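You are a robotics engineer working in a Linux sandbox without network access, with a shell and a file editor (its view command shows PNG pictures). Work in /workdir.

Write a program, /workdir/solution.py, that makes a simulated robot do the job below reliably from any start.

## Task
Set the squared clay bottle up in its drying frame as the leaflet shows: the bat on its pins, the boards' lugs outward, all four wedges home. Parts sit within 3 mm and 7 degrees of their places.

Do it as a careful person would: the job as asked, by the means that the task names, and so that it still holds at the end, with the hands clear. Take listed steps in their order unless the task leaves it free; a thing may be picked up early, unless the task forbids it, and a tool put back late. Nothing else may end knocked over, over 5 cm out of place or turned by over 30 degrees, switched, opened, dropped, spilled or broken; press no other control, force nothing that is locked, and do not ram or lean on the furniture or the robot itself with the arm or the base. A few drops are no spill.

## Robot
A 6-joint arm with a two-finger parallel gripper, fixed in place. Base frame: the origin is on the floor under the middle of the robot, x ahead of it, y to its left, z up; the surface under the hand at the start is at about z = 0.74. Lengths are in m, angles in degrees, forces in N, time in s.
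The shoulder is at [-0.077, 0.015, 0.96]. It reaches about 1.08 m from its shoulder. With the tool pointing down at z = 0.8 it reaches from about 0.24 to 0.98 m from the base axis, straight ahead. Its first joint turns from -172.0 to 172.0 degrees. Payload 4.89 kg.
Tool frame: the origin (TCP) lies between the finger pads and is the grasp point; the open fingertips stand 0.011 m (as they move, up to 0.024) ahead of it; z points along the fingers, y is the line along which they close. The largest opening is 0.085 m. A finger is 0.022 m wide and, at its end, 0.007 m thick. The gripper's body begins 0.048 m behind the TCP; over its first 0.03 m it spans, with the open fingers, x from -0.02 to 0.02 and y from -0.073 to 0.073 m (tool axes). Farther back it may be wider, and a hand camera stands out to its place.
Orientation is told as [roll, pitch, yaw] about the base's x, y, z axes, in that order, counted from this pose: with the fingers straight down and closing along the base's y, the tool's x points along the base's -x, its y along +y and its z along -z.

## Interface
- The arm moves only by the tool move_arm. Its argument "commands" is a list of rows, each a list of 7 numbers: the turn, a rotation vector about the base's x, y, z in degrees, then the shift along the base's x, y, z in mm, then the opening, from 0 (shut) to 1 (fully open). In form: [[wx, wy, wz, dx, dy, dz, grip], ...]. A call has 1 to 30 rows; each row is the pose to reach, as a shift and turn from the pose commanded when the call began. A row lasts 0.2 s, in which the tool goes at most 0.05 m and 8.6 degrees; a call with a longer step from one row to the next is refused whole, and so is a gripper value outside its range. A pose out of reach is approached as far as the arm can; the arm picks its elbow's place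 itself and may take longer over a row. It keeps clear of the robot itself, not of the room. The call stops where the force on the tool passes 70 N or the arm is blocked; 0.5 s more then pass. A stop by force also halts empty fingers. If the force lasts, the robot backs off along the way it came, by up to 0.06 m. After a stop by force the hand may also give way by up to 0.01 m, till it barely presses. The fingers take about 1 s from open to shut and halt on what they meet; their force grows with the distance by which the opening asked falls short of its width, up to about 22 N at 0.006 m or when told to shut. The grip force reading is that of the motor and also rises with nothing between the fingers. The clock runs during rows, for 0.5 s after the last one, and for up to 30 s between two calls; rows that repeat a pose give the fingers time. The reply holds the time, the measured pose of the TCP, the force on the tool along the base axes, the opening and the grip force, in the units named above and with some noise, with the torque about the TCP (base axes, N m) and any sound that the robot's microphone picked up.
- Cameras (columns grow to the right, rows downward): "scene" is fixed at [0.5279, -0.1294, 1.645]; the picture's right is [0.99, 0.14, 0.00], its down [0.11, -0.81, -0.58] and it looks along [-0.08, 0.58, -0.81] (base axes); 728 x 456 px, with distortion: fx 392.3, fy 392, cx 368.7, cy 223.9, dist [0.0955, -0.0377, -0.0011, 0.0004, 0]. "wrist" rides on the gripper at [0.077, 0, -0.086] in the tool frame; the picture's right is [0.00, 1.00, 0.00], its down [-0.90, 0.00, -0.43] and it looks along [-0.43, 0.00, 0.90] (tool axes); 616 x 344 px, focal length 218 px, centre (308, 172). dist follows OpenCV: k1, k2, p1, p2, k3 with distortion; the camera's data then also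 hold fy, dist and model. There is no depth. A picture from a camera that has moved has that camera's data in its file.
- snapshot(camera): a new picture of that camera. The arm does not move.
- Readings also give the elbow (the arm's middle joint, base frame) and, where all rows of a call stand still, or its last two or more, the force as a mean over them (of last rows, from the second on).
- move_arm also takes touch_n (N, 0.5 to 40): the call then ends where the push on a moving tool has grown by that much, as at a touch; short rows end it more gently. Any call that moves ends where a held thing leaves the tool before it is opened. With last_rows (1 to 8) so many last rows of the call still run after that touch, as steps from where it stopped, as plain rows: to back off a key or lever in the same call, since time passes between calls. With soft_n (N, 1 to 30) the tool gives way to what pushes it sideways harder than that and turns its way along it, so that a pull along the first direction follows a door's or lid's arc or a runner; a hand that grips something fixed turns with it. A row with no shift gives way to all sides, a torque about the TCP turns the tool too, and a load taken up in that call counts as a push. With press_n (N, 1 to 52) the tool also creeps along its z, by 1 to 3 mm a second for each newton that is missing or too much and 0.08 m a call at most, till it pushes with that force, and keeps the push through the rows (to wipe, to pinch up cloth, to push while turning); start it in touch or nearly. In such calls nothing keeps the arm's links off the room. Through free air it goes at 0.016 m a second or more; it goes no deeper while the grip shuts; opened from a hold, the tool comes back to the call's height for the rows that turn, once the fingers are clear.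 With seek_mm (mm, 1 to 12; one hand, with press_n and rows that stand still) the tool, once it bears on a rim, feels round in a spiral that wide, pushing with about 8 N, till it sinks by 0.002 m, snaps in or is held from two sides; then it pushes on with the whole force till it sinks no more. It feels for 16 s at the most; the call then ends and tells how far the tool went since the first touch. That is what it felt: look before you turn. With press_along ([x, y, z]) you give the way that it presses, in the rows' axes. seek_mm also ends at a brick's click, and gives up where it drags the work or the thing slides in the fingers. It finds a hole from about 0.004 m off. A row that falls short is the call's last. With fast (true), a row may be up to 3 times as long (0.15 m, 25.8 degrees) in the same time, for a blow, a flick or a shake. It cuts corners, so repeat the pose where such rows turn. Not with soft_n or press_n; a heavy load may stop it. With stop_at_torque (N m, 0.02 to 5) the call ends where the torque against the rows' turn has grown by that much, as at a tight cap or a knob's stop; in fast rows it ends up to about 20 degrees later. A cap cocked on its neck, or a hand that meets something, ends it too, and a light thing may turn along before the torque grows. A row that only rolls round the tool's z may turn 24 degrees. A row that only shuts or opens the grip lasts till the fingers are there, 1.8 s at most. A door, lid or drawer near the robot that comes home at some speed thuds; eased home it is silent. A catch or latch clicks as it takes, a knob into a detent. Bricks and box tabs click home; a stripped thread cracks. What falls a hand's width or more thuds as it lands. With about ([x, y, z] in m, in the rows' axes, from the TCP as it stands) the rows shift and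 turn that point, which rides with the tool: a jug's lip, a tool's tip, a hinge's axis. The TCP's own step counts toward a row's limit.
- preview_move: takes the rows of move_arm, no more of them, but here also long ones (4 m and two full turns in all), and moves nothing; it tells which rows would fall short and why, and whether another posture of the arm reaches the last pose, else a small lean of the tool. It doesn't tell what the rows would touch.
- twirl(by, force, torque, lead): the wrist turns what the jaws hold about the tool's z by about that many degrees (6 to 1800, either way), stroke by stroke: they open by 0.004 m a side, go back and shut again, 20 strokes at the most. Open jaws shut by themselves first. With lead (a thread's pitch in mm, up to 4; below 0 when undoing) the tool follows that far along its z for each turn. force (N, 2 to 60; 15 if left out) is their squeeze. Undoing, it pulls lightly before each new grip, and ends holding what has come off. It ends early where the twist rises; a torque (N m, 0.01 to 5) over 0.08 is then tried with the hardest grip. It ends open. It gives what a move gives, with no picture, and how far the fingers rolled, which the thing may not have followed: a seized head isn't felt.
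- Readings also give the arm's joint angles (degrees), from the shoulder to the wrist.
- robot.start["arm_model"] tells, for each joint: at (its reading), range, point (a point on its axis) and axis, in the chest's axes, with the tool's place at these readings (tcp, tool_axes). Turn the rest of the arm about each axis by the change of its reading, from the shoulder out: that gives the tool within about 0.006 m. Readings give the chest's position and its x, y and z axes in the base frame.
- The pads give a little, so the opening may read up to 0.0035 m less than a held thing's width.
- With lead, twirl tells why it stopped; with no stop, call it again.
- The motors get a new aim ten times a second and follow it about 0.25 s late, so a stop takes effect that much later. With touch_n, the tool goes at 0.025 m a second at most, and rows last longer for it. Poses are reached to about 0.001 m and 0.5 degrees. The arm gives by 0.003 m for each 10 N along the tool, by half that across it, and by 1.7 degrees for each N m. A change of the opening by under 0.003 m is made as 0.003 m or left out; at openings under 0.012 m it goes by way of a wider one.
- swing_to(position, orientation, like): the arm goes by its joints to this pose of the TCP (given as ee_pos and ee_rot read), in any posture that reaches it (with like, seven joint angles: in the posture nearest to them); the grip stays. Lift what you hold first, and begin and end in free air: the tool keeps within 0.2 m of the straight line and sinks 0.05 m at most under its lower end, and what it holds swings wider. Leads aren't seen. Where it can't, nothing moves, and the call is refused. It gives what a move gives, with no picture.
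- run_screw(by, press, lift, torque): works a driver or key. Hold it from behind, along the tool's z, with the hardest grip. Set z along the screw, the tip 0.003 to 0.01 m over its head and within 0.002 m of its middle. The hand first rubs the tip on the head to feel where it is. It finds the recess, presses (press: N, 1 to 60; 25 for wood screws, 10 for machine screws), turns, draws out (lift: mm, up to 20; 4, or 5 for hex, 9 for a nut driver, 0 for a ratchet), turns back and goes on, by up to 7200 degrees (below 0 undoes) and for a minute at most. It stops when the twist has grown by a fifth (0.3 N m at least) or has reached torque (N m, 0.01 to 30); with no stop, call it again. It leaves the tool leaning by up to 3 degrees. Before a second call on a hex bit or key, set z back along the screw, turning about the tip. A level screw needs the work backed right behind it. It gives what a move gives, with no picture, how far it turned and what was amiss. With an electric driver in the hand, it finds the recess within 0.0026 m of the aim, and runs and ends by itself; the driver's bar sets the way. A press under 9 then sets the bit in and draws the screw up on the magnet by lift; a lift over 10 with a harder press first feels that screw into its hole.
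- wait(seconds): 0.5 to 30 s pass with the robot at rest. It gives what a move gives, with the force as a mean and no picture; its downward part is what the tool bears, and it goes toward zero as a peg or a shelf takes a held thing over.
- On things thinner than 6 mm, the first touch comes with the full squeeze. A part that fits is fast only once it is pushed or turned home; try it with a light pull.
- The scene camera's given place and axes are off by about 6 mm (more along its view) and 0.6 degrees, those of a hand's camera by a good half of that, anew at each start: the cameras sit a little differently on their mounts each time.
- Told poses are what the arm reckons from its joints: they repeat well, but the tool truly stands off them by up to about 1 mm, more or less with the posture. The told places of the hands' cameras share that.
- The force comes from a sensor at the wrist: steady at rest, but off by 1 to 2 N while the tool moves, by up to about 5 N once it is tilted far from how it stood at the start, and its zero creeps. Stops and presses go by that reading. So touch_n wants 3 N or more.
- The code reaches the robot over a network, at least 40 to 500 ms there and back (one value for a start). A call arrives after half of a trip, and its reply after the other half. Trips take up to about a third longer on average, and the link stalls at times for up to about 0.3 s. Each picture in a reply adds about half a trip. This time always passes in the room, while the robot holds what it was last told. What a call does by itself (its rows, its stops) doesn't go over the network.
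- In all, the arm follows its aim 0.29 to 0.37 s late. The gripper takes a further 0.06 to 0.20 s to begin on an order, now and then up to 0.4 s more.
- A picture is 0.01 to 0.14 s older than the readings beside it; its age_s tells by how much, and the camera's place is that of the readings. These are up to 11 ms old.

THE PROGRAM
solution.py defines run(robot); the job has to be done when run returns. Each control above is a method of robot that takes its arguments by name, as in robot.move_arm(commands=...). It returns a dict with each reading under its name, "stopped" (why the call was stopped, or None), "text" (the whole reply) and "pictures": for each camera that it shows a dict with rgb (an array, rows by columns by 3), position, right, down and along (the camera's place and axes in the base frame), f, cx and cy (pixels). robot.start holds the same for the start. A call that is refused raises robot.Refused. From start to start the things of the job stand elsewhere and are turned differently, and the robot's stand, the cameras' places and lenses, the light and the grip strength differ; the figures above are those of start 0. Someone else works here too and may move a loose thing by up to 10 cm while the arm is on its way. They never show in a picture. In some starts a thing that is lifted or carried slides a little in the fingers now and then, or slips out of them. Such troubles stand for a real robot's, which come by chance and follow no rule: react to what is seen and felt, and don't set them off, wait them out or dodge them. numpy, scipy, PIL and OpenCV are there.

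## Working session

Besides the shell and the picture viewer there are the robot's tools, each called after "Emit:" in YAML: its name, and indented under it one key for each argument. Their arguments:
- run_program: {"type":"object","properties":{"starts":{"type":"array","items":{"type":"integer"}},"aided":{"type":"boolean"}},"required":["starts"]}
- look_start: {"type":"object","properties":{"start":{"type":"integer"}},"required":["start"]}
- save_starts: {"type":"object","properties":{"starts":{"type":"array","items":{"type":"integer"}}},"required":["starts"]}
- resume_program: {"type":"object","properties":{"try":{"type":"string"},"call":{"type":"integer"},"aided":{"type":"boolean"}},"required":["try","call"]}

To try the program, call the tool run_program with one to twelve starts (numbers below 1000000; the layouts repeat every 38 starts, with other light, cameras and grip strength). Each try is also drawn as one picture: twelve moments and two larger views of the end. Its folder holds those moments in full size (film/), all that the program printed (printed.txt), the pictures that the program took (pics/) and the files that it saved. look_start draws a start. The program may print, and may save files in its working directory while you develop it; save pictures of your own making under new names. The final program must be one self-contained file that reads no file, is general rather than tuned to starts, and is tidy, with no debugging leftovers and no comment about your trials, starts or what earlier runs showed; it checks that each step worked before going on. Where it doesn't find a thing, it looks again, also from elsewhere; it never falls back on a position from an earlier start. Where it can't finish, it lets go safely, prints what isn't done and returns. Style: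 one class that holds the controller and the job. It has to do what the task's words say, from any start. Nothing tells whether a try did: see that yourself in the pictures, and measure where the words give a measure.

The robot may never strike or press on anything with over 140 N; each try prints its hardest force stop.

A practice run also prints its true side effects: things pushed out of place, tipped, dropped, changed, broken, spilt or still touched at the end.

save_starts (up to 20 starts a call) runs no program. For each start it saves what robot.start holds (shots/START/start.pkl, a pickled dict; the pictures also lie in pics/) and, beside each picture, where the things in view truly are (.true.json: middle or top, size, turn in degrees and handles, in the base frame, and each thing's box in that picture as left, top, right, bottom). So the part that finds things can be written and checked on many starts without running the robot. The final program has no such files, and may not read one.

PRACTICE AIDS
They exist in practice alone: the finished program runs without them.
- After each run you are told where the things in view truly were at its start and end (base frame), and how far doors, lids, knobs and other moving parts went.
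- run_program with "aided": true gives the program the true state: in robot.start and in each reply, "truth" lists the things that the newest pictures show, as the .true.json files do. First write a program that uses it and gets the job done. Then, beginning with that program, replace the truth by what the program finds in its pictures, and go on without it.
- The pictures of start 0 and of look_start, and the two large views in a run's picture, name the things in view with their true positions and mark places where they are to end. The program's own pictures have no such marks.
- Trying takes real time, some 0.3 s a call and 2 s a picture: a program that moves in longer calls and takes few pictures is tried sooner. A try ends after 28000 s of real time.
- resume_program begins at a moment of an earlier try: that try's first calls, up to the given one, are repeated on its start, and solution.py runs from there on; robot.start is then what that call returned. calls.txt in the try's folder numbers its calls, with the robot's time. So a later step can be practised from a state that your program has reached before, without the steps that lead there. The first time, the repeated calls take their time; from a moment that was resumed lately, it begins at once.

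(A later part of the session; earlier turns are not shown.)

```bash
cd /workdir && cat src/a_base.py src/b_camera.py
```

```text
"""Sets the squared clay bottle up in its drying frame.

Order of work, as on the leaflet: bat, two boards, bottle, two boards, collar, four wedges.
Everything is found with the wrist camera, by fitting the parts' edges to its pictures.
Lengths are in mm, angles in degrees, poses are 4 x 4 matrices in the robot's base frame.
"""
from contextlib import suppress
from functools import lru_cache
from itertools import islice, product
from types import SimpleNamespace as Record

import cv2
import numpy as np
from numpy.linalg import inv, norm
from scipy.optimize import least_squares
from scipy.spatial import ConvexHull
from scipy.spatial.transform import Rotation

TABLE = 740.0
UP = np.array([0.0, 0.0, 1.0])


# ---------------------------------------------------------------- poses

def frame(axes, origin):
    pose = np.eye(4)
    pose[:3, :3], pose[:3, 3] = axes, origin
    return pose


def shift(x=0.0, y=0.0, z=0.0):
    return frame(np.eye(3), (x, y, z))


def turn(x=0.0, y=0.0, z=0.0):
    """The pose that is turned by this rotation vector."""
    return frame(cv2.Rodrigues(np.radians([float(x), float(y), float(z)]))[0], 0.0)


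def placed(pose, points):
    """Points of a pose's own frame, seen from outside it. Takes a stack of poses too."""
    return points @ np.swapaxes(pose[..., :3, :3], -1, -2) + pose[..., None, :3, 3]


def unit(vectors):
    return vectors / (norm(vectors, axis=-1, keepdims=True) + 1e-12)


def bearing(vector):
    return np.degrees(np.arctan2(vector[1], vector[0]))


def polar(radius, azimuth, z=TABLE):
    return np.array([radius * np.cos(np.radians(azimuth)), radius * np.sin(np.radians(azimuth)), z])


def difference(start, end):
    """The turn and the shift, along the base's axes, that lead from one pose to another."""
    spin = Rotation.from_matrix(end[:3, :3] @ start[:3, :3].T).as_rotvec(degrees=True)
    return spin, end[:3, 3] - start[:3, 3]


def apart(start, end):
    """Angle and distance between two poses."""
    return tuple(norm(part) for part in difference(start, end))


def line(start, end, step, angle=7.5):
    """Evenly spaced poses after start, up to end."""
    spin, way = difference(start, end)
    count = int(np.ceil(max(norm(way) / step, norm(spin) / angle, 1e-6)))
    return [frame(turn(*spin * share)[:3, :3] @ start[:3, :3], start[:3, 3] + way * share)
            for share in np.arange(1, count + 1) / count]


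# ---------------------------------------------------------------- the arm

DOWN = turn(y=180)
SHOULDER = np.array([60.0, 0.0, 960.0])
UPPER_ARM, FOREARM, SIDE_STEP, WRIST_STEP, HAND = 425.0, 392.0, 134.0, 100.0, 242.0
JOINT_LOW = np.array([-165.0, -90.0, 14.0, -62.0, 20.0, -174.0])
JOINT_HIGH = np.array([165.0, 108.0, 158.0, 268.0, 160.0, 174.0])
FULLY_OPEN = 85.0


def posture(tools):
    """Inverse kinematics, elbow up, for a stack of tool poses."""
    tools = np.asarray(tools).reshape(-1, 4, 4)
    x, y, z, tcp = (tools[:, :3, k] for k in range(4))
    wrist = tcp - HAND * z - SHOULDER
    reach = np.maximum(np.hypot(wrist[:, 0], wrist[:, 1]), SIDE_STEP)
    swing = np.arctan2(wrist[:, 1], wrist[:, 0]) - np.arcsin(SIDE_STEP / reach)
    ahead = np.stack([np.cos(swing), np.sin(swing), 0 * swing], 1)
    left = np.cross(UP, ahead)
    link = unit(np.cross(z, left))
    knee = wrist - WRIST_STEP * link
    out, high = (knee * ahead).sum(1), knee[:, 2]
    cosine = np.clip((out ** 2 + high ** 2 - UPPER_ARM ** 2 - FOREARM ** 2) / (2 * UPPER_ARM * FOREARM), -1, 1)
    bend = np.arccos(cosine)
    lean = np.arctan2(out, high) - np.arctan2(FOREARM * np.sin(bend), UPPER_ARM + FOREARM * cosine)
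    pitch = np.arctan2(-link[:, 2], (link * ahead).sum(1))
    side = np.arccos(np.clip((z * left).sum(1), -1, 1))
    roll = np.arctan2((link * y).sum(1), -(link * x).sum(1))
    joints = np.degrees(np.stack([swing, lean, bend, lean + bend - pitch, side, roll], 1))
    elbow = UPPER_ARM * (np.sin(lean)[:, None] * ahead + np.cos(lean)[:, None] * UP)
    cuff = knee - SIDE_STEP * left
    spine = [wrist + 90 * z, wrist + 45 * z, wrist, wrist - 15 * z, (wrist + knee) / 2, knee, knee - 12 * link,
             (knee + cuff) / 2, cuff] + [cuff + (elbow - cuff) * share for share in (0.15, 0.3, 0.5)]
    return Record(slack=np.minimum(joints - JOINT_LOW, JOINT_HIGH - joints).min(1), joints=joints,
                  angles=np.degrees(np.stack([swing, pitch, side, roll], 1)), spine=np.stack(spine, 1) + SHOULDER)


def tool_axes(swing, pitch, side, roll):
    """The tool's axes for the four angles that posture() gives."""
    return (turn(z=swing) @ turn(y=pitch) @ turn(x=90 - side) @ DOWN @ turn(z=roll))[:3, :3]


def arc(start, end, bow=0.0):
    """Poses from start to end, round the base, that keep the wrist's joints within their ranges."""
    angles = posture([start, end]).angles
    radii = [norm(pose[:2, 3]) for pose in (start, end)]
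    azimuths = [bearing(pose[:2, 3]) for pose in (start, end)]
    length = norm(end[:3, 3] - start[:3, 3]) + 2 * abs(bow)
    count = int(np.ceil(max(length / 12, np.abs(angles[1] - angles[0]).sum() / 4, 1)))
    poses = []
    for share in np.arange(1, count + 1) / count:
        def mix(a, b):
            return a + (b - a) * share
        spot = polar(mix(*radii) + bow * np.sin(np.pi * share), mix(*azimuths), mix(start[2, 3], end[2, 3]))
        poses.append(frame(tool_axes(*mix(*angles)), spot))
    return poses


def fingertip(opening):
    """How far the fingertips stand ahead of the TCP."""
    return float(np.interp(opening, [0, 13, 28, 42, 54, 60, 72, 85], [23.9, 24, 23.5, 22.2, 19.9, 18.9, 15.5, 10.7]))


def box(x0, x1, y0, y1, z0, z1):
    return np.array(list(product((x0, x1), (y0, y1), (z0, z1))), float)


def finger_boxes(opening):
    half, tip = opening / 2, fingertip(opening)
    one = [box(-11, 11, half, half + 7.5, tip - 39, tip),
           box(-10, 10, half + 5, half + 13.5, tip - 39, tip - 7),
           box(-10, 10, half + 5, half + 24, tip - 45, tip - 30),
           box(-20, 20, half - 6, half + 38, tip - 60, tip - 39),
           box(-20, 20, 20, min(73, half + 46), -90, tip - 55)]
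    return one + [corners * [1, -1, 1] for corners in one]


@lru_cache(None)
def hand_points(opening):
    """Points on the skin of the fingers, the gripper's body and its cameras, in the tool's frame."""
    rigid = [box(-20, 20, -25, 25, -90, -48), box(-34, 34, -34, 34, -150, -85),
             box(62, 99, -22, 22, -114, -76), box(34, 62, -15, 15, -125, -100), box(-52, -30, -17, 17, -120, -72)]
    points = []
    for corners in finger_boxes(opening) + rigid:
        low, high = corners.min(0), corners.max(0)
        pitch = 7.5 if high[2] > 0 else 16
        grid = np.array(list(product(*(np.linspace(a, b, int(np.ceil((b - a) / pitch)) + 1)
                                       for a, b in zip(low, high)))))
        on_faces = (np.isclose(grid, low) | np.isclose(grid, high)).sum(1)
        points.append(grid[(on_faces > 1) | np.isclose(grid[:, 2], high[2])])
    return np.concatenate(points)


# ---------------------------------------------------------------- the parts' shapes

def ring(radius, z, x=0.0, sides=24):
    angles = (np.arange(sides) + 0.5) * 2 * np.pi / sides
    radius = radius / np.cos(np.pi / sides)
    return np.stack([x + radius * np.cos(angles), radius * np.sin(angles), np.full(sides, float(z))], 1)


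def drum(radius, z0, z1, top_radius=None, x=0.0, sides=24):
    return np.concatenate([ring(radius, z0, x, sides), ring(top_radius or radius, z1, x, sides)])


def oblong(x0, x1, y0, y1, z):
    return np.array([[x0, y0, z], [x1, y0, z], [x1, y1, z], [x0, y1, z]], float)


def squircle(half, power, z):
    points = ring(1.0, z, sides=32)
    points[:, :2] *= half / norm(points[:, :2], power, axis=1, keepdims=True)
    return points


def depth_in(shape, points):
    """Distance of points from a shape, negative inside it; a little short off its corners."""
    return np.maximum.reduceat(shape.planes[:, :3] @ points.T + shape.planes[:, 3:], shape.first).min(0)


def make_shape(name, solids, marks=(), unseen=(), pitch=3.0, crease=0.8):
    """A rigid body of convex solids, with points along its edges. Marks are outlines on level faces."""
    planes, edges = [], []
    for index, corners in enumerate([*solids, *unseen]):
        hull = ConvexHull(corners)
        planes.append(np.unique(hull.equations.round(5), axis=0))
        for face, others in enumerate(hull.neighbors if index < len(solids) else ()):
            for k, other in enumerate(others):
                normals = hull.equations[[face, other], :3]
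                if other > face and normals[0] @ normals[1] < 0.9995:
                    edges.append((*corners[np.delete(hull.simplices[face], k)], *normals, False))
    edges += [(a, b, UP, UP, True) for loop in marks for a, b in zip(loop, np.roll(loop, -1, 0))]
    shape = Record(name=name, solids=list(solids), pitch=pitch,
                   planes=np.concatenate(planes), first=np.cumsum([0] + [len(p) for p in planes[:-1]]))
    samples = []
    for a, b, one, other, mark in edges:
        count = max(1, round(norm(b - a) / pitch))
        samples += [(a + (b - a) * (k + 0.5) / count, unit(b - a), one, other, [mark] * 3) for k in range(count)]
    samples = np.random.default_rng(0).permutation(np.array(samples, float))
    points, along, one, other, mark = samples.transpose(1, 0, 2)
    mark = mark[:, 0] > 0
    out, across = unit(one + other), unit(one - other)
    free = [depth_in(shape, points + 0.3 * (out + sign * 1.6 * across)) > 0 for sign in (1, -1)]
    covered = depth_in(shape, points + 0.3 * out) < 0
    keep = mark | np.where(covered, free[0] != free[1], free[0] & free[1])
    lift = 0.4 * np.where(covered[:, None], np.where(free[0][:, None], across, -across), out)
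    shape.points, shape.along, shape.one, shape.other = points[keep], along[keep], one[keep], other[keep]
    shape.lifted = (points + lift)[keep]
    shape.sharp = (mark | ((one * other).sum(1) < crease))[keep]
    everything = np.concatenate([*solids, *unseen])
    shape.low, shape.high = everything.min(0), everything.max(0)
    shape.middle = (shape.low + shape.high) / 2
    shape.radius = norm(everything - shape.middle, axis=1).max()
    between = (shape.points + np.roll(shape.points, 1, 0)) / 2
    shape.inner = between[np.argsort(depth_in(shape, between))[:40]]
    return shape


def section(half_width, y0, y1, z):
    return oblong(-half_width, half_width, y0, y1, z)


PIN_RADIUS, SLOT_RADIUS, SLOT_DEPTH, BAT_HEIGHT = 85.0, 33.9, 18.0, 27.0
BOARD_WIDTH, BOARD_HEIGHT, LUG_TOP = 54.0, 116.0, 93.0
COLLAR_HEIGHT, HEAD_HEIGHT, BLADE_LENGTH, BOTTLE_HEIGHT = 16.0, 20.0, 34.0, 150.0
RACK_SLOTS, RACK_FLOOR = (-78.0, -26.0, 26.0, 78.0), 8.0
WEDGE_SLOTS, WEDGE_RACK_HEIGHT = (-72.0, -24.0, 24.0, 72.0), 44.0

# A board's origin is the middle of its foot, a wedge's the top of its blade; both have y outward.
BOARD = make_shape("board", [
    np.concatenate([section(25.5, -3.5, 3.5, 0), section(27, -5, 5, 2.5), section(27, -5, 5, 108),
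                    section(27, -5, 2, BOARD_HEIGHT)]),
    box(15, 26, 5, 13, 84, LUG_TOP), box(-26, -15, 5, 13, 84, LUG_TOP)], pitch=2.5, crease=0.9)
WEDGE = make_shape("wedge", [box(-14, 14, 0, 12.6, 0, HEAD_HEIGHT),
                    np.concatenate([section(10, 0, 5.7, 0), section(7.75, 0, 1.4, -BLADE_LENGTH)])], pitch=1.5)
COLLAR = make_shape("collar", [placed(turn(z=90 * k), box(*sides, 0, COLLAR_HEIGHT)) for k in range(4) for sides in (
    (45.15, 53.5, -74, 74), (39.7, 45.15, 10.6, 74), (39.7, 45.15, -74, -10.6))])
BOTTLE = make_shape("bottle", [
    np.concatenate([squircle(26, 6, 0), squircle(28, 6, 4), squircle(28, 6, 88), squircle(21, 2.5, 106), ring(13, 121)]),
    drum(13, 121, 140),
    np.concatenate([ring(13, 140), ring(17.5, 146), ring(18.2, 147.7), ring(17.5, 149.3), ring(15.8, BOTTLE_HEIGHT)])],
    pitch=2.5)
# The bat's origin is the top of its plinth; its holes, and the wheel's pins, lie on the x axis.
BAT = make_shape(
    "bat",
    [drum(100, -BAT_HEIGHT, -SLOT_DEPTH, sides=64), box(-51, 51, -51, 51, -SLOT_DEPTH, 0),
     box(-20, 20, 76, 88, -SLOT_DEPTH, -0.5), box(-20, 20, -88, -76, -SLOT_DEPTH, -0.5)],
    marks=[mark for side in (1, -1) for mark in (
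        oblong(side * 28.45, side * 39.3, -27.7, 27.7, 0), ring(6.1, -SLOT_DEPTH, side * PIN_RADIUS))])
WHEEL = make_shape("wheel", [drum(97.6, -10, 0, sides=64)] + [drum(4.8, 0, 14.5, 2.6, side * PIN_RADIUS, 16) for side in (1, -1)],
                   unseen=[drum(60, -45, -10, sides=12)], pitch=1.5)
STAND = make_shape("stand", [drum(60, 0, 30)])
RACK = make_shape("board rack", [box(-38, 38, -100, 100, 0, 26)],
                  marks=[section(28, y - 5.8, y + 5.8, 26) for y in RACK_SLOTS])
WEDGE_RACK = make_shape("wedge rack", [box(-22, 22, -95, 95, 0, WEDGE_RACK_HEIGHT)],
                        marks=[section(10.4, y, y + 6.3, WEDGE_RACK_HEIGHT) for y in WEDGE_SLOTS])


# ---------------------------------------------------------------- pictures

MOUNT = shift(77, 0, -86) @ turn(y=-25.5) @ turn(z=90)


def make_picture(data, tool, opening, mount):
    rgb = np.asarray(data["rgb"])
    picture = Record(rgb=rgb, f=data["f"], centre=np.array([data["cx"] - 0.5, data["cy"] - 0.5]),
                     tool=tool, opening=opening, slopes=None)
    picture.tones = tones(picture)
    set_mount(picture, mount)
    return picture


def set_mount(picture, mount):
    """Puts the camera on the hand, and blanks what the fingers hide from it."""
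    picture.camera = picture.tool @ mount
    hidden = np.ones(picture.rgb.shape[:2], np.uint8)
    hidden[3:-3, 3:-3] = 0
    for corners in finger_boxes(picture.opening) + [box(-20, 20, -40, 40, -60, -48)]:
        corners = np.clip(corners, [-14, -99, -65], [14, 99, 99])
        pixels, _ = project(picture, placed(picture.tool, corners))
        cv2.fillConvexPoly(hidden, cv2.convexHull(pixels.round().astype(np.int32)), 1)
    picture.usable = 1 - cv2.dilate(hidden, np.ones((7, 7), np.uint8))


def project(picture, points):
    local = (points - picture.camera[:3, 3]) @ picture.camera[:3, :3]
    depth = np.maximum(local[..., 2], 1.0)
    return local[..., :2] / depth[..., None] * picture.f + picture.centre, depth


def on_level(picture, pixels, z):
    """Where the rays through these pixels meet the height z."""
    rays = np.concatenate([(pixels - picture.centre) / picture.f, np.ones_like(pixels[..., :1])], -1)
    rays = rays @ picture.camera[:3, :3].T
    return picture.camera[:3, 3] + rays * (z - picture.camera[2, 3]) / np.minimum(rays[..., 2:], -1e-6)


def sample(image, pixels, method=cv2.INTER_LINEAR):
    grid = pixels.reshape(-1, pixels.shape[-2], 2).astype(np.float32)
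    return cv2.remap(image, grid, None, method).reshape(pixels.shape[:-1] + image.shape[2:])


def viewpoint(target, distance, azimuth, slant=0.0):
    """The tool pose whose camera sees the target clear of the fingers, looking slant away from straight down."""
    sight = turn(z=azimuth) @ turn(y=-slant)
    pose = sight @ turn(y=12) @ DOWN
    pose[:3, 3] = target + distance * sight[:3, 2] - pose[:3, :3] @ MOUNT[:3, 3]
    return pose


def level_grid(centre, reach, step):
    """Points of a level square; its rows go along y."""
    steps = np.arange(-reach, reach + step / 2, step)
    x, y = np.meshgrid(centre[0] + steps, centre[1] + steps)
    return np.dstack([x, y, np.full(x.shape, centre[2])]).astype(np.float32)


def from_above(picture, image, grid, slant=60.0):
    """An image of this picture, redrawn on a level grid, and where it is valid."""
    pixels, _ = project(picture, grid)
    rays = grid - picture.camera[:3, 3]
    steep = np.hypot(rays[..., 0], rays[..., 1]) < -rays[..., 2] * np.tan(np.radians(slant))
    return sample(image, pixels), steep & (sample(picture.usable, pixels, cv2.INTER_NEAREST) > 0)


def blur(image, sigma):
    return cv2.GaussianBlur(image, (0, 0), sigma)


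def grain_matches(pictures, table, step=1.6):
    """Spots of the table's grain, as pixels in two pictures each."""
    middle = np.mean([picture.camera[:3, 3] for picture in pictures], 0)
    grid = level_grid([middle[0], middle[1], table], 680, step)
    layers = []
    for picture in pictures:
        grey, valid = from_above(picture, np.log(picture.rgb[..., 1:].mean(2, dtype=np.float32) + 8), grid, 52)
        grain = blur(grey, 1.0) - blur(grey, 4.0)
        strong = cv2.dilate((np.abs(grain) > 0.2).astype(np.uint8), np.ones((9, 9), np.uint8)) > 0
        grain /= np.sqrt(blur(grain ** 2, 6.0) + 1e-4)
        valid = cv2.erode((valid & ~strong).astype(np.uint8), np.ones((19, 19), np.uint8))
        layers.append((np.clip(128 + 45 * grain, 0, 255).astype(np.uint8), valid))
    matches = []
    for i, (grain, valid) in enumerate(layers):
        spots = cv2.goodFeaturesToTrack(grain, 250, 0.05, 10, mask=valid, blockSize=13)
        for j in range(i + 1, len(layers) if spots is not None else 0):
            here = spots[layers[j][1][spots[:, 0, 1].astype(int), spots[:, 0, 0].astype(int)] > 0]
            if len(here) < 8:
                continue
            there, found, error = cv2.calcOpticalFlowPyrLK(grain, layers[j][0], here, None, winSize=(21, 21), maxLevel=1)
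            good = (found[:, 0] > 0) & (error[:, 0] < 22)
            ends = [grid[0, 0] + np.pad(step * cells[good, 0], ((0, 0), (0, 1))) for cells in (here, there)]
            matches.append((pictures[i], project(pictures[i], ends[0])[0], pictures[j], project(pictures[j], ends[1])[0]))
    return matches


def calibrate(pictures):
    """How the camera truly sits on the hand: the way in which the table's grain overlaps between pictures."""
    def mount_for(state):
        return shift(*state[3:6]) @ MOUNT @ turn(*state[:3])

    def misfit(state):
        mount = mount_for(state)
        for picture in pictures:
            picture.camera = picture.tool @ mount
        gaps = [(on_level(one, here, TABLE + state[6]) - on_level(other, there, TABLE + state[6]))[:, :2].ravel()
                for one, here, other, there in matches]
        return np.concatenate(gaps + [state * [0.2, 0.2, 0.2, 0.02, 0.02, 0.02, 0.2]])

    state = np.zeros(7)
    for scale in (1.5, 0.5, 0.4):
        matches = grain_matches(pictures, TABLE + state[6])
        state = least_squares(misfit, state, loss="cauchy", f_scale=scale).x
        for picture in pictures:
            set_mount(picture, mount_for(state))
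    return mount_for(state)


def told_camera(data):
    axes = Rotation.from_matrix(np.stack([data["right"], data["down"], data["along"]], 1)).as_matrix()
    return frame(axes, 1000 * np.asarray(data["position"]))


def tool_from_camera(camera, offset):
    """The camera's told pose is finer than the tool's, but it is off by a fixed turn and shift."""
    return frame(turn(*offset[:3])[:3, :3] @ camera[:3, :3], camera[:3, 3] + offset[3:]) @ inv(MOUNT)
```

```bash
cd /workdir && cat src/c_fit.py src/d_find.py
```

```text
# ---------------------------------------------------------------- fitting shapes to pictures

def middle(thing):
    return placed(thing.pose, thing.shape.middle[None])[0]


def blocked(shape, points, eye):
    """Which points the shape hides from the eye, all in the shape's frame."""
    near = shape.planes[:, :3] @ points.T + shape.planes[:, 3:]
    far = shape.planes[:, :3] @ eye[:, None] + shape.planes[:, 3:]
    crossing = near / np.where(near == far, 1e-9, near - far)
    enter = np.maximum.reduceat(np.where(near > 0, np.where(far > 0, 2.0, crossing), 0.0), shape.first)
    leave = np.minimum.reduceat(np.where(far > 0, crossing, 1.0), shape.first)
    return (enter < leave).any(0)


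def outline(thing, picture, others=(), spacing=1.6):
    """The points on a thing's edges that this picture should show, with their pixels and normals there."""
    shape, eye = thing.shape, picture.camera[:3, 3]
    own_eye = placed(inv(thing.pose), eye[None])[0]
    sight = own_eye - shape.points
    one, other = (sight * shape.one).sum(1) > 0, (sight * shape.other).sum(1) > 0
    index = np.flatnonzero(np.where(shape.sharp, one | other, one != other))
    scale = picture.f / norm(own_eye - shape.middle)
    index = index[:int(len(index) * min(1.0, shape.pitch * scale / spacing))]
    points = placed(thing.pose, shape.points[index])
    pixels, depth = project(picture, points)
    along = project(picture, points + shape.along[index] @ thing.pose[:3, :3].T)[0] - pixels
    cell = np.clip(pixels.round().astype(int), 0, np.array(picture.usable.shape[::-1]) - 1)
    keep = (picture.usable[cell[:, 1], cell[:, 0]] > 0) & (norm(along, axis=1) * depth > 0.3 * picture.f)
    keep &= points[:, 2] > TABLE - 6
    if keep.any():
        keep[keep] = ~blocked(shape, shape.lifted[index[keep]], own_eye)
    ray = unit(middle(thing) - eye)
    for rival in others:
        if rival is not thing and keep.any() and \
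                norm(np.cross(middle(rival) - eye, ray)) < rival.shape.radius + shape.radius:
            back = inv(rival.pose)
            starts = points[keep] + unit(eye - points[keep])
            keep[keep] = ~blocked(rival.shape, placed(back, starts), placed(back, eye[None])[0])
    return Record(picture=picture, index=index[keep], pixels=pixels[keep],
                  normals=unit(along[keep])[:, ::-1] * [1, -1])


def slopes(picture):
    """The picture's layers of colour gradients, each with the steepness from which on one counts as an edge."""
    if picture.slopes is None:
        rgb = blur(picture.rgb.astype(np.float32), 0.7)
        dx, dy = (cv2.Sobel(rgb, -1, k, 1 - k, scale=1 / 8) for k in (1, 0))
        light = blur(rgb.mean(2), 4.0) + 25
        grain = np.median((np.sqrt((dx ** 2 + dy ** 2).sum(2)) / light)[picture.usable > 0])
        picture.slopes = [Record(dx=dx, dy=dy, edge=light * (0.012 + 1.8 * grain))]
    return picture.slopes


def overlaid(pictures):
    """The last picture, with only those edges that most of them share: of a held thing, not of what passes behind."""
    return Record(**{**vars(pictures[-1]), "slopes": [layer for picture in pictures for layer in slopes(picture)]})


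def snap_to_edges(seen, reach):
    """For each outline point: how far along its normal the likeliest edge lies, and how much like an edge that is."""
    steps = np.arange(-reach - 0.5, reach + 0.6, 0.5)
    normal = seen.normals[:, None, :].astype(np.float32)
    spots = seen.pixels[:, None] + steps[:, None] * normal
    profiles = []
    for layer in slopes(seen.picture):
        dx, dy = sample(layer.dx, spots), sample(layer.dy, spots)
        across = norm(dx * normal[..., :1] + dy * normal[..., 1:], axis=2)
        askew = norm(dx * normal[..., 1:] - dy * normal[..., :1], axis=2)
        profiles.append([across, np.maximum(across - askew, 0)] / sample(layer.edge, seen.pixels[None])[0, :, None])
    across, strength = np.sort(profiles, 0)[(len(profiles) - 1) // 2]
    before, peak, after = across[:, :-2], across[:, 1:-1], across[:, 2:]
    merit = (strength ** 2 / (1 + strength ** 2))[:, 1:-1] * ((peak > before) & (peak >= after))
    best = (np.arange(len(merit)), (merit * np.exp(-0.5 * (steps[1:-1] / reach) ** 2)).argmax(1))
    nudge = 0.25 * (before[best] - after[best]) / np.minimum(before[best] - 2 * peak[best] + after[best], -1e-6)
    return steps[1:-1][best[1]] + np.clip(nudge, -0.25, 0.25), merit[best]


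def edge_offsets(thing, picture, others):
    """For each of a thing's edge points: the offset of a clear edge there; inf if there is none, nan if out of sight."""
    offsets = np.full(len(thing.shape.points), np.nan)
    for seen in outlines(thing, [picture], others):
        offset, merit = snap_to_edges(seen, 1.5)
        offsets[seen.index] = np.where(merit > 0.3, offset, np.inf)
    return offsets


def outlines(thing, pictures, others, spacing=1.6):
    return [seen for seen in (outline(thing, picture, others, spacing) for picture in pictures) if len(seen.index) > 3]


def agreement(thing, pictures, others=()):
    """The share of the expected edge points that are there, and their number."""
    merits = [merit * np.exp(-0.5 * (offset / 0.7) ** 2)
              for offset, merit in (snap_to_edges(seen, 1.5) for seen in outlines(thing, pictures, others))]
    merits = np.concatenate(merits) if merits else np.zeros(0)
    return merits.sum() / (len(merits) + 5), len(merits)


def nudged(pose, pivot, state):
    """A pose, turned and shifted by six numbers along the pivot's axes."""
    return pivot @ shift(*state[3:]) @ turn(*state[:3]) @ inv(pivot) @ pose


def fit(thing, pictures, others, spread, pivot=None, reaches=(5, 3, 2, 1.5)):
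    """Moves a thing onto its edges. spread tells how far it may turn and shift along the pivot's axes."""
    pivot = shift(*middle(thing)) if pivot is None else pivot
    start, state = thing.pose, np.zeros(6)
    prior = np.diag(np.asarray(spread, float) ** -2.0)
    for reach in reaches:
        rows, offsets, merits = [], [], []
        for seen in outlines(thing, pictures, others):
            offset, merit = snap_to_edges(seen, reach)
            picture, points = seen.picture, placed(thing.pose, thing.shape.points[seen.index])
            slant = (seen.normals * (seen.pixels - picture.centre)).sum(1, keepdims=True)
            pull = np.hstack([picture.f * seen.normals, -slant]) / project(picture, points)[1][:, None]
            pull = pull @ picture.camera[:3, :3].T @ pivot[:3, :3]
            lever = placed(inv(pivot), points) - state[3:]
            rows.append(np.hstack([np.radians(np.cross(lever, pull)), pull]))
            offsets.append(offset)
            merits.append(merit)
        if not rows:
            break
        rows, offsets, merits = np.concatenate(rows), np.concatenate(offsets), np.concatenate(merits)
        step = np.zeros(6)
        for scale in (reach, reach / 2, reach / 3, reach / 4):
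            weights = merits / (1 + ((offsets - rows @ step) / scale) ** 2)
            step = np.linalg.solve(rows.T @ (rows * weights[:, None]) + prior,
                                   rows.T @ (offsets * weights) - prior @ state)
        state += step
        thing.pose = nudged(start, pivot, state)
    return agreement(thing, pictures, others)[0]


# ---------------------------------------------------------------- finding things

def tones(picture):
    """Brightness, redness and blueness of each pixel, as logarithms."""
    red, green, blue = np.log(blur(picture.rgb.astype(np.float32), 0.8) + 8).transpose(2, 0, 1)
    return np.dstack([(red + green + blue) / 3, red - green, blue - red])


def tint(thing, pictures):
    """A thing's median tones, less those of the table around it."""
    found = []
    around = middle(thing) * [1, 1, 0] + np.concatenate([ring(r, TABLE) for r in (60, 100, 140, 180)])
    for picture in pictures:
        both = []
        for points in (placed(thing.pose, thing.shape.inner), around):
            pixels = project(picture, points)[0][None]
            usable = sample(picture.usable, pixels, cv2.INTER_NEAREST)[0] > 0
            both.append(sample(picture.tones, pixels)[0, usable])
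        if min(map(len, both)) > 10:
            found.append(np.median(both[0], 0) - np.median(both[1], 0))
    return np.median(found, 0) if found else np.zeros(3)


def edge_directions(pictures, grid):
    """Where the pictures agree on edges at the grid's height: a complex number of twice the normal's angle."""
    total, count = 0.0, 0.7
    for picture in pictures:
        image, valid = from_above(picture, picture.tones * np.float32([1.0, 2.0, 1.0]), grid, 56)
        dx, dy = (cv2.Sobel(image, -1, k, 1 - k, scale=1 / 8) for k in (1, 0))
        doubled = (dx * dx - dy * dy).sum(2) + 2j * (dx * dy).sum(2)
        valid = cv2.erode(valid.astype(np.uint8), np.ones((3, 3), np.uint8))
        total, count = total + valid * doubled / (np.abs(doubled) + 0.07 ** 2), count + valid
    field = (total / count).astype(np.complex64)
    field = np.dstack([field.real, field.imag])
    return blur(field, 0.7) - blur(field, 5.0)


def guesses(shape, rest, levels, period, fields, count):
    """Poses at which the shape's level edges, turned about the vertical, match the edge directions best."""
    step, size = fields.step, int(shape.radius / fields.step) + 3
    overhead = Record(camera=shift(z=5000) @ turn(x=180), f=4200.0, centre=np.array([200.0, 200.0]),
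                      usable=np.ones((400, 400), np.uint8))
    seen = outline(Record(shape=shape, pose=rest), overhead)
    points, normals = placed(rest, shape.points[seen.index]), seen.normals * [1, -1]
    layers = [(fields.at(z), np.abs(points[:, 2] - z) < 7) for z in levels]
    yaws = np.linspace(0, period, max(1, int(np.radians(period) * shape.radius / 5)), endpoint=False)
    best, best_yaw = np.full(fields.grid.shape[:2], -1.0, np.float32), np.zeros(fields.grid.shape[:2])
    for yaw in yaws:
        score = 0.0
        for field, use in layers:
            spin = np.exp(1j * np.radians(yaw))
            spots = (points[use, :2] @ [1, 1j]) * spin / step + size * (1 + 1j)
            kernel = np.zeros((2 * size + 1, 2 * size + 1), complex)
            np.add.at(kernel, (spots.imag.round().astype(int), spots.real.round().astype(int)),
                      (normals[use] @ [1, 1j] * spin) ** 2 / sum(use.sum() for _, use in layers))
            score += cv2.filter2D(field[..., 0], -1, kernel.real) + cv2.filter2D(field[..., 1], -1, kernel.imag)
        best_yaw[score > best] = yaw
        best = np.maximum(best, score)
    peaks = np.argwhere(best == cv2.dilate(best, np.ones((9, 9), np.uint8)))
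    peaks = peaks[np.argsort(-best[tuple(peaks.T)])[:count]]
    return [shift(*fields.grid[row, col, :2]) @ turn(z=best_yaw[row, col]) @ rest for row, col in peaks]


def edge_fields(pictures, centre, reach, step=3.0):
    """Edge directions over a square of the table, worked out for each height when it is first asked for."""
    grid = level_grid([centre[0], centre[1], 0.0], reach, step)
    return Record(grid=grid, step=step, at=lru_cache(None)(lambda z: edge_directions(pictures, grid + np.float32(z * UP))))


LEVEL = (0.2, 0.2, 10, 10, 10, 3)
BEDDED = (0.02, 0.02, 10, 10, 10, 0.15)
FREE = (15, 15, 15, 10, 10, 10)
BOARD_MIDDLE = shift(z=BOARD_HEIGHT / 2)
BOARD_FLAT = turn(x=-90) @ inv(BOARD_MIDDLE)
BOARD_FLIPS = [BOARD_MIDDLE @ flip @ inv(BOARD_MIDDLE) for flip in (turn(), turn(y=180), turn(z=180), turn(x=180))]
PINS = make_shape("pins", WHEEL.solids[1:], pitch=1.0)


def rest(pose, levels, period, least, tints, spread=LEVEL, variants=(turn(),), usual=True):
    """A way of resting: the pose over the origin, the heights of its top edges, the turn after which it looks
    the same, the agreement and range of tints that it must show, and the changes from which fits begin."""
    return Record(pose=pose, levels=levels, period=period, least=least, tints=np.array(tints), spread=spread,
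                  variants=variants, usual=usual)


WOOD, PALE = [(-0.7, -0.15, -0.25), (0.9, 0.12, 0.35)], [(0.15, -0.22, -0.2), (1.0, 0.06, 0.4)]
GREY, BROWN = [(-1.2, -0.4, 0.08), (0.5, -0.02, 0.9)], [(-1.3, 0.08, -0.9), (-0.05, 0.42, 0.0)]
RED = [(-1.4, 0.35, -2.0), (0.3, 1.4, -0.3)]
BOARD_LEANS = [BOARD_MIDDLE @ shift(y=-rise) @ turn(x=pitch) @ inv(BOARD_MIDDLE)
               for rise, pitch in ((0, 5), (0, -5), (10, 0), (18, 16), (18, -16), (26, 0))]
BOARD_STANDS = [shift(x=x) @ flip for x in (0, 11, -11) for flip in BOARD_FLIPS[::2]]
WEDGE_FLIP = shift(y=6.3) @ turn(z=180) @ shift(y=-6.3)
WEDGE_LIES = [turn(x=90), shift(z=12.6) @ turn(x=-90), shift(z=14) @ turn(y=90), shift(z=14) @ turn(y=-90),
              shift(z=HEAD_HEIGHT) @ turn(x=180)]
TILTS = [turn()] + [turn(*polar(14, azimuth, 0.0)) for azimuth in range(0, 360, 60)]

WHEEL.rests = [rest(shift(z=785), [785], 1, 0.35, GREY)]
BAT.rests = [rest(shift(z=797), [797, 779], 180, 0.38, WOOD)]
BAT.rests += [rest(shift(z=z), [z, z - SLOT_DEPTH], 180, 0.38, WOOD, FREE, TILTS, False) for z in (770, 790, 815)]
BOTTLE.rests = [rest(shift(z=TABLE + z), [888 + z], 1, 0.3, GREY, variants=[turn(z=yaw) for yaw in (0, 30, 60)], usual=z == 0)
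                for z in (0, 57, 72)]
BOTTLE.rests.append(rest(shift(0, 75, TABLE + 28) @ turn(x=90), [770], 360, 0.3, GREY, FREE, usual=False))
COLLAR.rests = [rest(shift(z=TABLE), [756], 90, 0.33, BROWN)]
COLLAR.rests += [rest(shift(z=z), [z + COLLAR_HEIGHT], 90, 0.33, BROWN, FREE, TILTS, False) for z in (755, 780, 890, 912)]
RACK.rests = [rest(shift(z=TABLE), [766], 180, 0.45, WOOD, variants=[shift(y=y) for y in (0, 52, -52)])]
BOARD.rests = [rest(shift(z=z - 3) @ BOARD_FLAT, [z], 180, 0.42, PALE, FREE, BOARD_LEANS, z < 780) for z in (753, 772, 795, 818)]
BOARD.rests += [rest(shift(z=z), [z + 115], 180, 0.3, WOOD, (4, 2, 10, 10, 10, 6), BOARD_STANDS, z < 780) for z in (743, 796)]
BOARD.rests.append(rest(shift(-58, 0, TABLE + 27) @ turn(y=90), [794], 360, 0.42, WOOD, FREE, usual=False))
WEDGE.rests = [rest(shift(0, -6.3, z), [z + HEAD_HEIGHT], 180, 0.25, RED, variants=[shift(y=y) for y in (0, 13, -13)],
                    usual=z < 800) for z in (784, 904)]
WEDGE.rests += [rest(shift(z=z) @ WEDGE_LIES[lie], [z + top], 360, 0.3, RED, FREE, (turn(), WEDGE_FLIP), False)
                for z in (TABLE, 787, 810, 905) for lie, top in ((0, 10), (2, 25), (4, 20))]

# The exact poses in which things rest level; the first few of them are those to put a thing down in.
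BOARD.beds = [shift(z=TABLE + 4.73) @ turn(x=-84.4), shift(z=TABLE + 5) @ turn(x=90)] + [
    shift(z=TABLE + z) @ end for z in (0, RACK_FLOOR) for end in BOARD_FLIPS[:2]]
BAT.beds = [shift(z=z) for z in (767, 797, 812)]
BOTTLE.beds = [shift(z=TABLE), shift(z=TABLE + 28) @ turn(x=90)]
COLLAR.beds = RACK.beds = [shift(z=TABLE)]
WEDGE.beds = [shift(z=z) @ lie for z in (TABLE, 784) for lie in WEDGE_LIES] + [shift(z=784)]
BOARD.put_downs, WEDGE.put_downs = BOARD.beds[:3], WEDGE.beds[:2]
BAT.put_downs, BOTTLE.put_downs, COLLAR.put_downs = BAT.beds[:1], BOTTLE.beds[:1], COLLAR.beds
# The turns after which things look nearly the same.
BAT.flips = BOTTLE.flips = COLLAR.flips = RACK.flips = [turn()]
BOARD.flips, WEDGE.flips = BOARD_FLIPS, [turn(), WEDGE_FLIP]


def nearest_pictures(pictures, point, count=7):
    """The nearest pictures that have this point in view."""
    def shows(picture):
        return sample(picture.usable, project(picture, point[None])[0][None], cv2.INTER_NEAREST)[0, 0]
    return sorted(filter(shows, pictures), key=lambda picture: norm(picture.camera[:3, 3] - point))[:count]


def best_fit(shape, poses, pictures, others, spread, pivot=None):
    """The best of the fits that begin at these poses."""
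    trials = [Record(shape=shape, pose=pose) for pose in poses]
    best = trials[0] if len(trials) == 1 else max(
        trials, key=lambda trial: fit(trial, pictures, others, spread, pivot, reaches=(6, 3.5, 2)))
    best.score = fit(best, pictures, others, spread, pivot)
    return best


def coincide(thing, other, share=0.2):
    """Whether two things take up the same room."""
    return (depth_in(other.shape, placed(inv(other.pose) @ thing.pose, thing.shape.inner)) < 1).mean() > share


def tinted(thing, way, pictures, slack=0.0):
    tone = tint(thing, pictures)
    return ((way.tints[0] - slack < tone) & (tone < way.tints[1] + slack)).all()


def plausible(thing, way, pictures):
    return thing.score > way.least and tinted(thing, way, pictures)


def lowest(thing):
    return placed(thing.pose, thing.shape.points)[:, 2].min()


def bedded(thing, bed):
    """The nearest pose to a thing's that differs from bed only by a level shift and a turn about the vertical."""
    spin = thing.pose[:3, :3] @ bed[:3, :3].T
    pose = turn(z=bearing((spin[0, 0] + spin[1, 1], spin[1, 0] - spin[0, 1]))) @ bed
    return shift(*(middle(thing) - placed(pose, thing.shape.middle[None])[0])[:2]) @ pose


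def evidence(thing, pictures, others):
    """Edge points that are there count for a pose, those that are missing against it."""
    found = (snap_to_edges(seen, 1.5) for seen in outlines(thing, pictures, others))
    return sum((np.sqrt(merit) * np.exp(-0.5 * offset ** 2) - 0.28).sum() for offset, merit in found)


def settle(thing, pictures, others, trust=0.0):
    """Decides which way round a roughly fitted thing is, and whether it rests level or leans on something.
    The present way round begins with a lead of trust."""
    others = [other for other in others if other is not thing]
    best = []
    for flip in thing.shape.flips:
        free = Record(shape=thing.shape, pose=thing.pose @ flip, level=False)
        fit(free, pictures, others, FREE, reaches=(2.5, 1.5))
        propped = gaps(placed(free.pose, free.shape.points), others).min() < 4
        free.merit = evidence(free, pictures, others) * (0.85 if propped else 0.4) - 10 * max(0, TABLE - 3 - lowest(free))
        trials = [free]
        for bed in thing.shape.beds:
            trial = Record(shape=thing.shape, pose=bedded(free, bed), level=True)
            if apart(trial.pose, free.pose)[0] < 14 and norm(middle(trial) - middle(free)) < 9:
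                fit(trial, pictures, others, BEDDED, reaches=(4, 2.5, 1.5, 1.5))
                trial.merit = evidence(trial, pictures, others)
                trials.append(trial)
        best.append(max(trials, key=lambda trial: trial.merit))
    best[0].merit += trust
    best.sort(key=lambda trial: -trial.merit)
    thing.pose, thing.level = best[0].pose, best[0].level
    thing.lead = best[0].merit - best[1].merit if best[1:] else 0.0
    thing.score = agreement(thing, pictures, others)[0]


def orient_wheel(wheel, pictures, others):
    def pins_at(yaw):
        return Record(shape=PINS, pose=wheel.pose @ turn(z=yaw))
    pins = max(map(pins_at, range(0, 180, 2)), key=lambda trial: agreement(trial, pictures, others)[0])
    fit(pins, pictures, others, (0.01, 0.01, 3, 0.1, 0.1, 0.1), reaches=(2, 1.5, 1.5))
    wheel.pose = pins.pose


def candidates(shape, way, known, pictures, fields):
    """Fits of a shape in one way of resting, from the best guess on, where the colour is right and nothing known is."""
    for pose in guesses(shape, way.pose, way.levels, way.period, fields, 40):
        guess = Record(shape=shape, pose=pose)
        near = nearest_pictures(pictures, middle(guess))
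        if near and tinted(guess, way, near, 0.06) and not any(coincide(guess, other, 0.6) for other in known):
            yield best_fit(shape, [pose @ variant for variant in way.variants], near, known, way.spread), way, near


def find(shape, count, known, pictures, fields, unusual=False):
    """Up to count things of this shape that the pictures show besides the known ones."""
    fits = [candidate for way in shape.rests if way.usual or unusual
            for candidate in islice(candidates(shape, way, known, pictures, fields), 2 * count + 2 * way.usual)]
    found = []
    while len(found) < count:
        fitting = [thing for thing, way, near in fits
                   if plausible(thing, way, near) and not any(coincide(thing, other) for other in known + found)]
        if not fitting:
            break
        found.append(max(fitting, key=lambda thing: thing.score))
        for thing, way, near in fits:
            if 0 < norm(middle(thing) - middle(found[-1])) < 2 * shape.radius:
                thing.score = fit(thing, near, known + found, way.spread, reaches=(3, 2, 1.5))
    return found


def rack_of(wedges, pictures, others):
    """The rack that these wedges stand in."""
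    poses = [wedges[0].pose @ flip @ shift(0, y, -WEDGE_RACK_HEIGHT) for flip in WEDGE.flips for y in WEDGE_SLOTS]
    spots = np.array([middle(wedge) for wedge in wedges])
    reaches = np.array([np.abs(placed(inv(pose), spots)[:, 1]).max() for pose in poses])
    poses = [pose for pose, reach in zip(poses, reaches) if reach < max(90, reaches.min() + 1)]
    return best_fit(WEDGE_RACK, poses, nearest_pictures(pictures, spots.mean(0)), others, (0.1, 0.1, 4, 2, 0.3, 0.5))


def off_slot(pose, rack):
    """How far a wedge at this pose is from the nearest slot of its rack."""
    return min(norm((inv(rack.pose) @ pose)[:2, 3] - (0, y)) for y in WEDGE_SLOTS)


def map_room(pictures, things, centre, step=6.0):
    """Distances to the edge of the bare table, and to whatever else may stand tall: leaflet, pots, walls."""
    grid = level_grid([centre[0], centre[1], TABLE], 800, step)
    layers, weights = [], []
    for picture in pictures:
        bare = np.ones_like(picture.usable)
        for thing in things:
            pixels, depth = project(picture, placed(thing.pose, np.concatenate(thing.shape.solids)))
            if depth.min() > 30:
                cv2.fillConvexPoly(bare, cv2.convexHull(pixels.round().astype(np.int32)), 0)
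        tone, valid = from_above(picture, blur(picture.tones, 2.0), grid, 62)
        valid &= from_above(picture, cv2.erode(bare, np.ones((11, 11), np.uint8)), grid)[0] > 0
        layers.append(tone)
        weights.append(valid * unit(picture.camera[:3, 3] - grid)[..., 2] ** 6)
    layers, weights = np.array(layers), np.array(weights)
    close = norm(grid[..., :2] - centre[:2], axis=2) < 300
    usual = np.median(layers[(weights > 0) & close], 0)
    odd = (norm((layers - usual) * [0.0, 2.0, 1.0], axis=3) > 0.36) | (layers[..., 0] - usual[0] > 0.4)
    wood = ((weights * ~odd).sum(0) > 0.5 * weights.sum(0)).astype(np.uint8)
    for thing in things:
        spots = (placed(thing.pose, np.concatenate(thing.shape.solids))[:, :2] - grid[0, 0, :2]) / step
        footprint = cv2.convexHull(spots.round().astype(np.int32))
        cv2.fillConvexPoly(wood, footprint, 1)
        cv2.polylines(wood, [footprint], True, 1, 7)
    wood = cv2.morphologyEx(wood, cv2.MORPH_OPEN, np.ones((5, 5), np.uint8))
    wood = cv2.morphologyEx(wood, cv2.MORPH_CLOSE, np.ones((7, 7), np.uint8))
    table = np.zeros_like(wood)
    cv2.drawContours(table, [max(cv2.findContours(wood, cv2.RETR_EXTERNAL, cv2.CHAIN_APPROX_SIMPLE)[0],
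                                 key=cv2.contourArea)], 0, 1, -1)
    table = cv2.morphologyEx(table, cv2.MORPH_OPEN, cv2.getStructuringElement(cv2.MORPH_ELLIPSE, (25, 25))) > 0
    in_front = grid[..., :2] @ unit(centre[:2]) < norm(centre[:2]) - 60

    def signed(mask):
        within, without = (cv2.distanceTransform(side.astype(np.uint8), cv2.DIST_L2, 5) for side in (mask, ~mask))
        return step * np.where(mask, within - 0.5, 0.5 - without)
    return Record(corner=grid[0, 0, :2], step=step, inside=signed(table), clear=signed(table | in_front))


def look_up(room, layer, points):
    cells = np.clip(((points[..., :2] - room.corner) / room.step).round().astype(int), 0, len(layer) - 1)
    return layer[cells[..., 1], cells[..., 0]]
```

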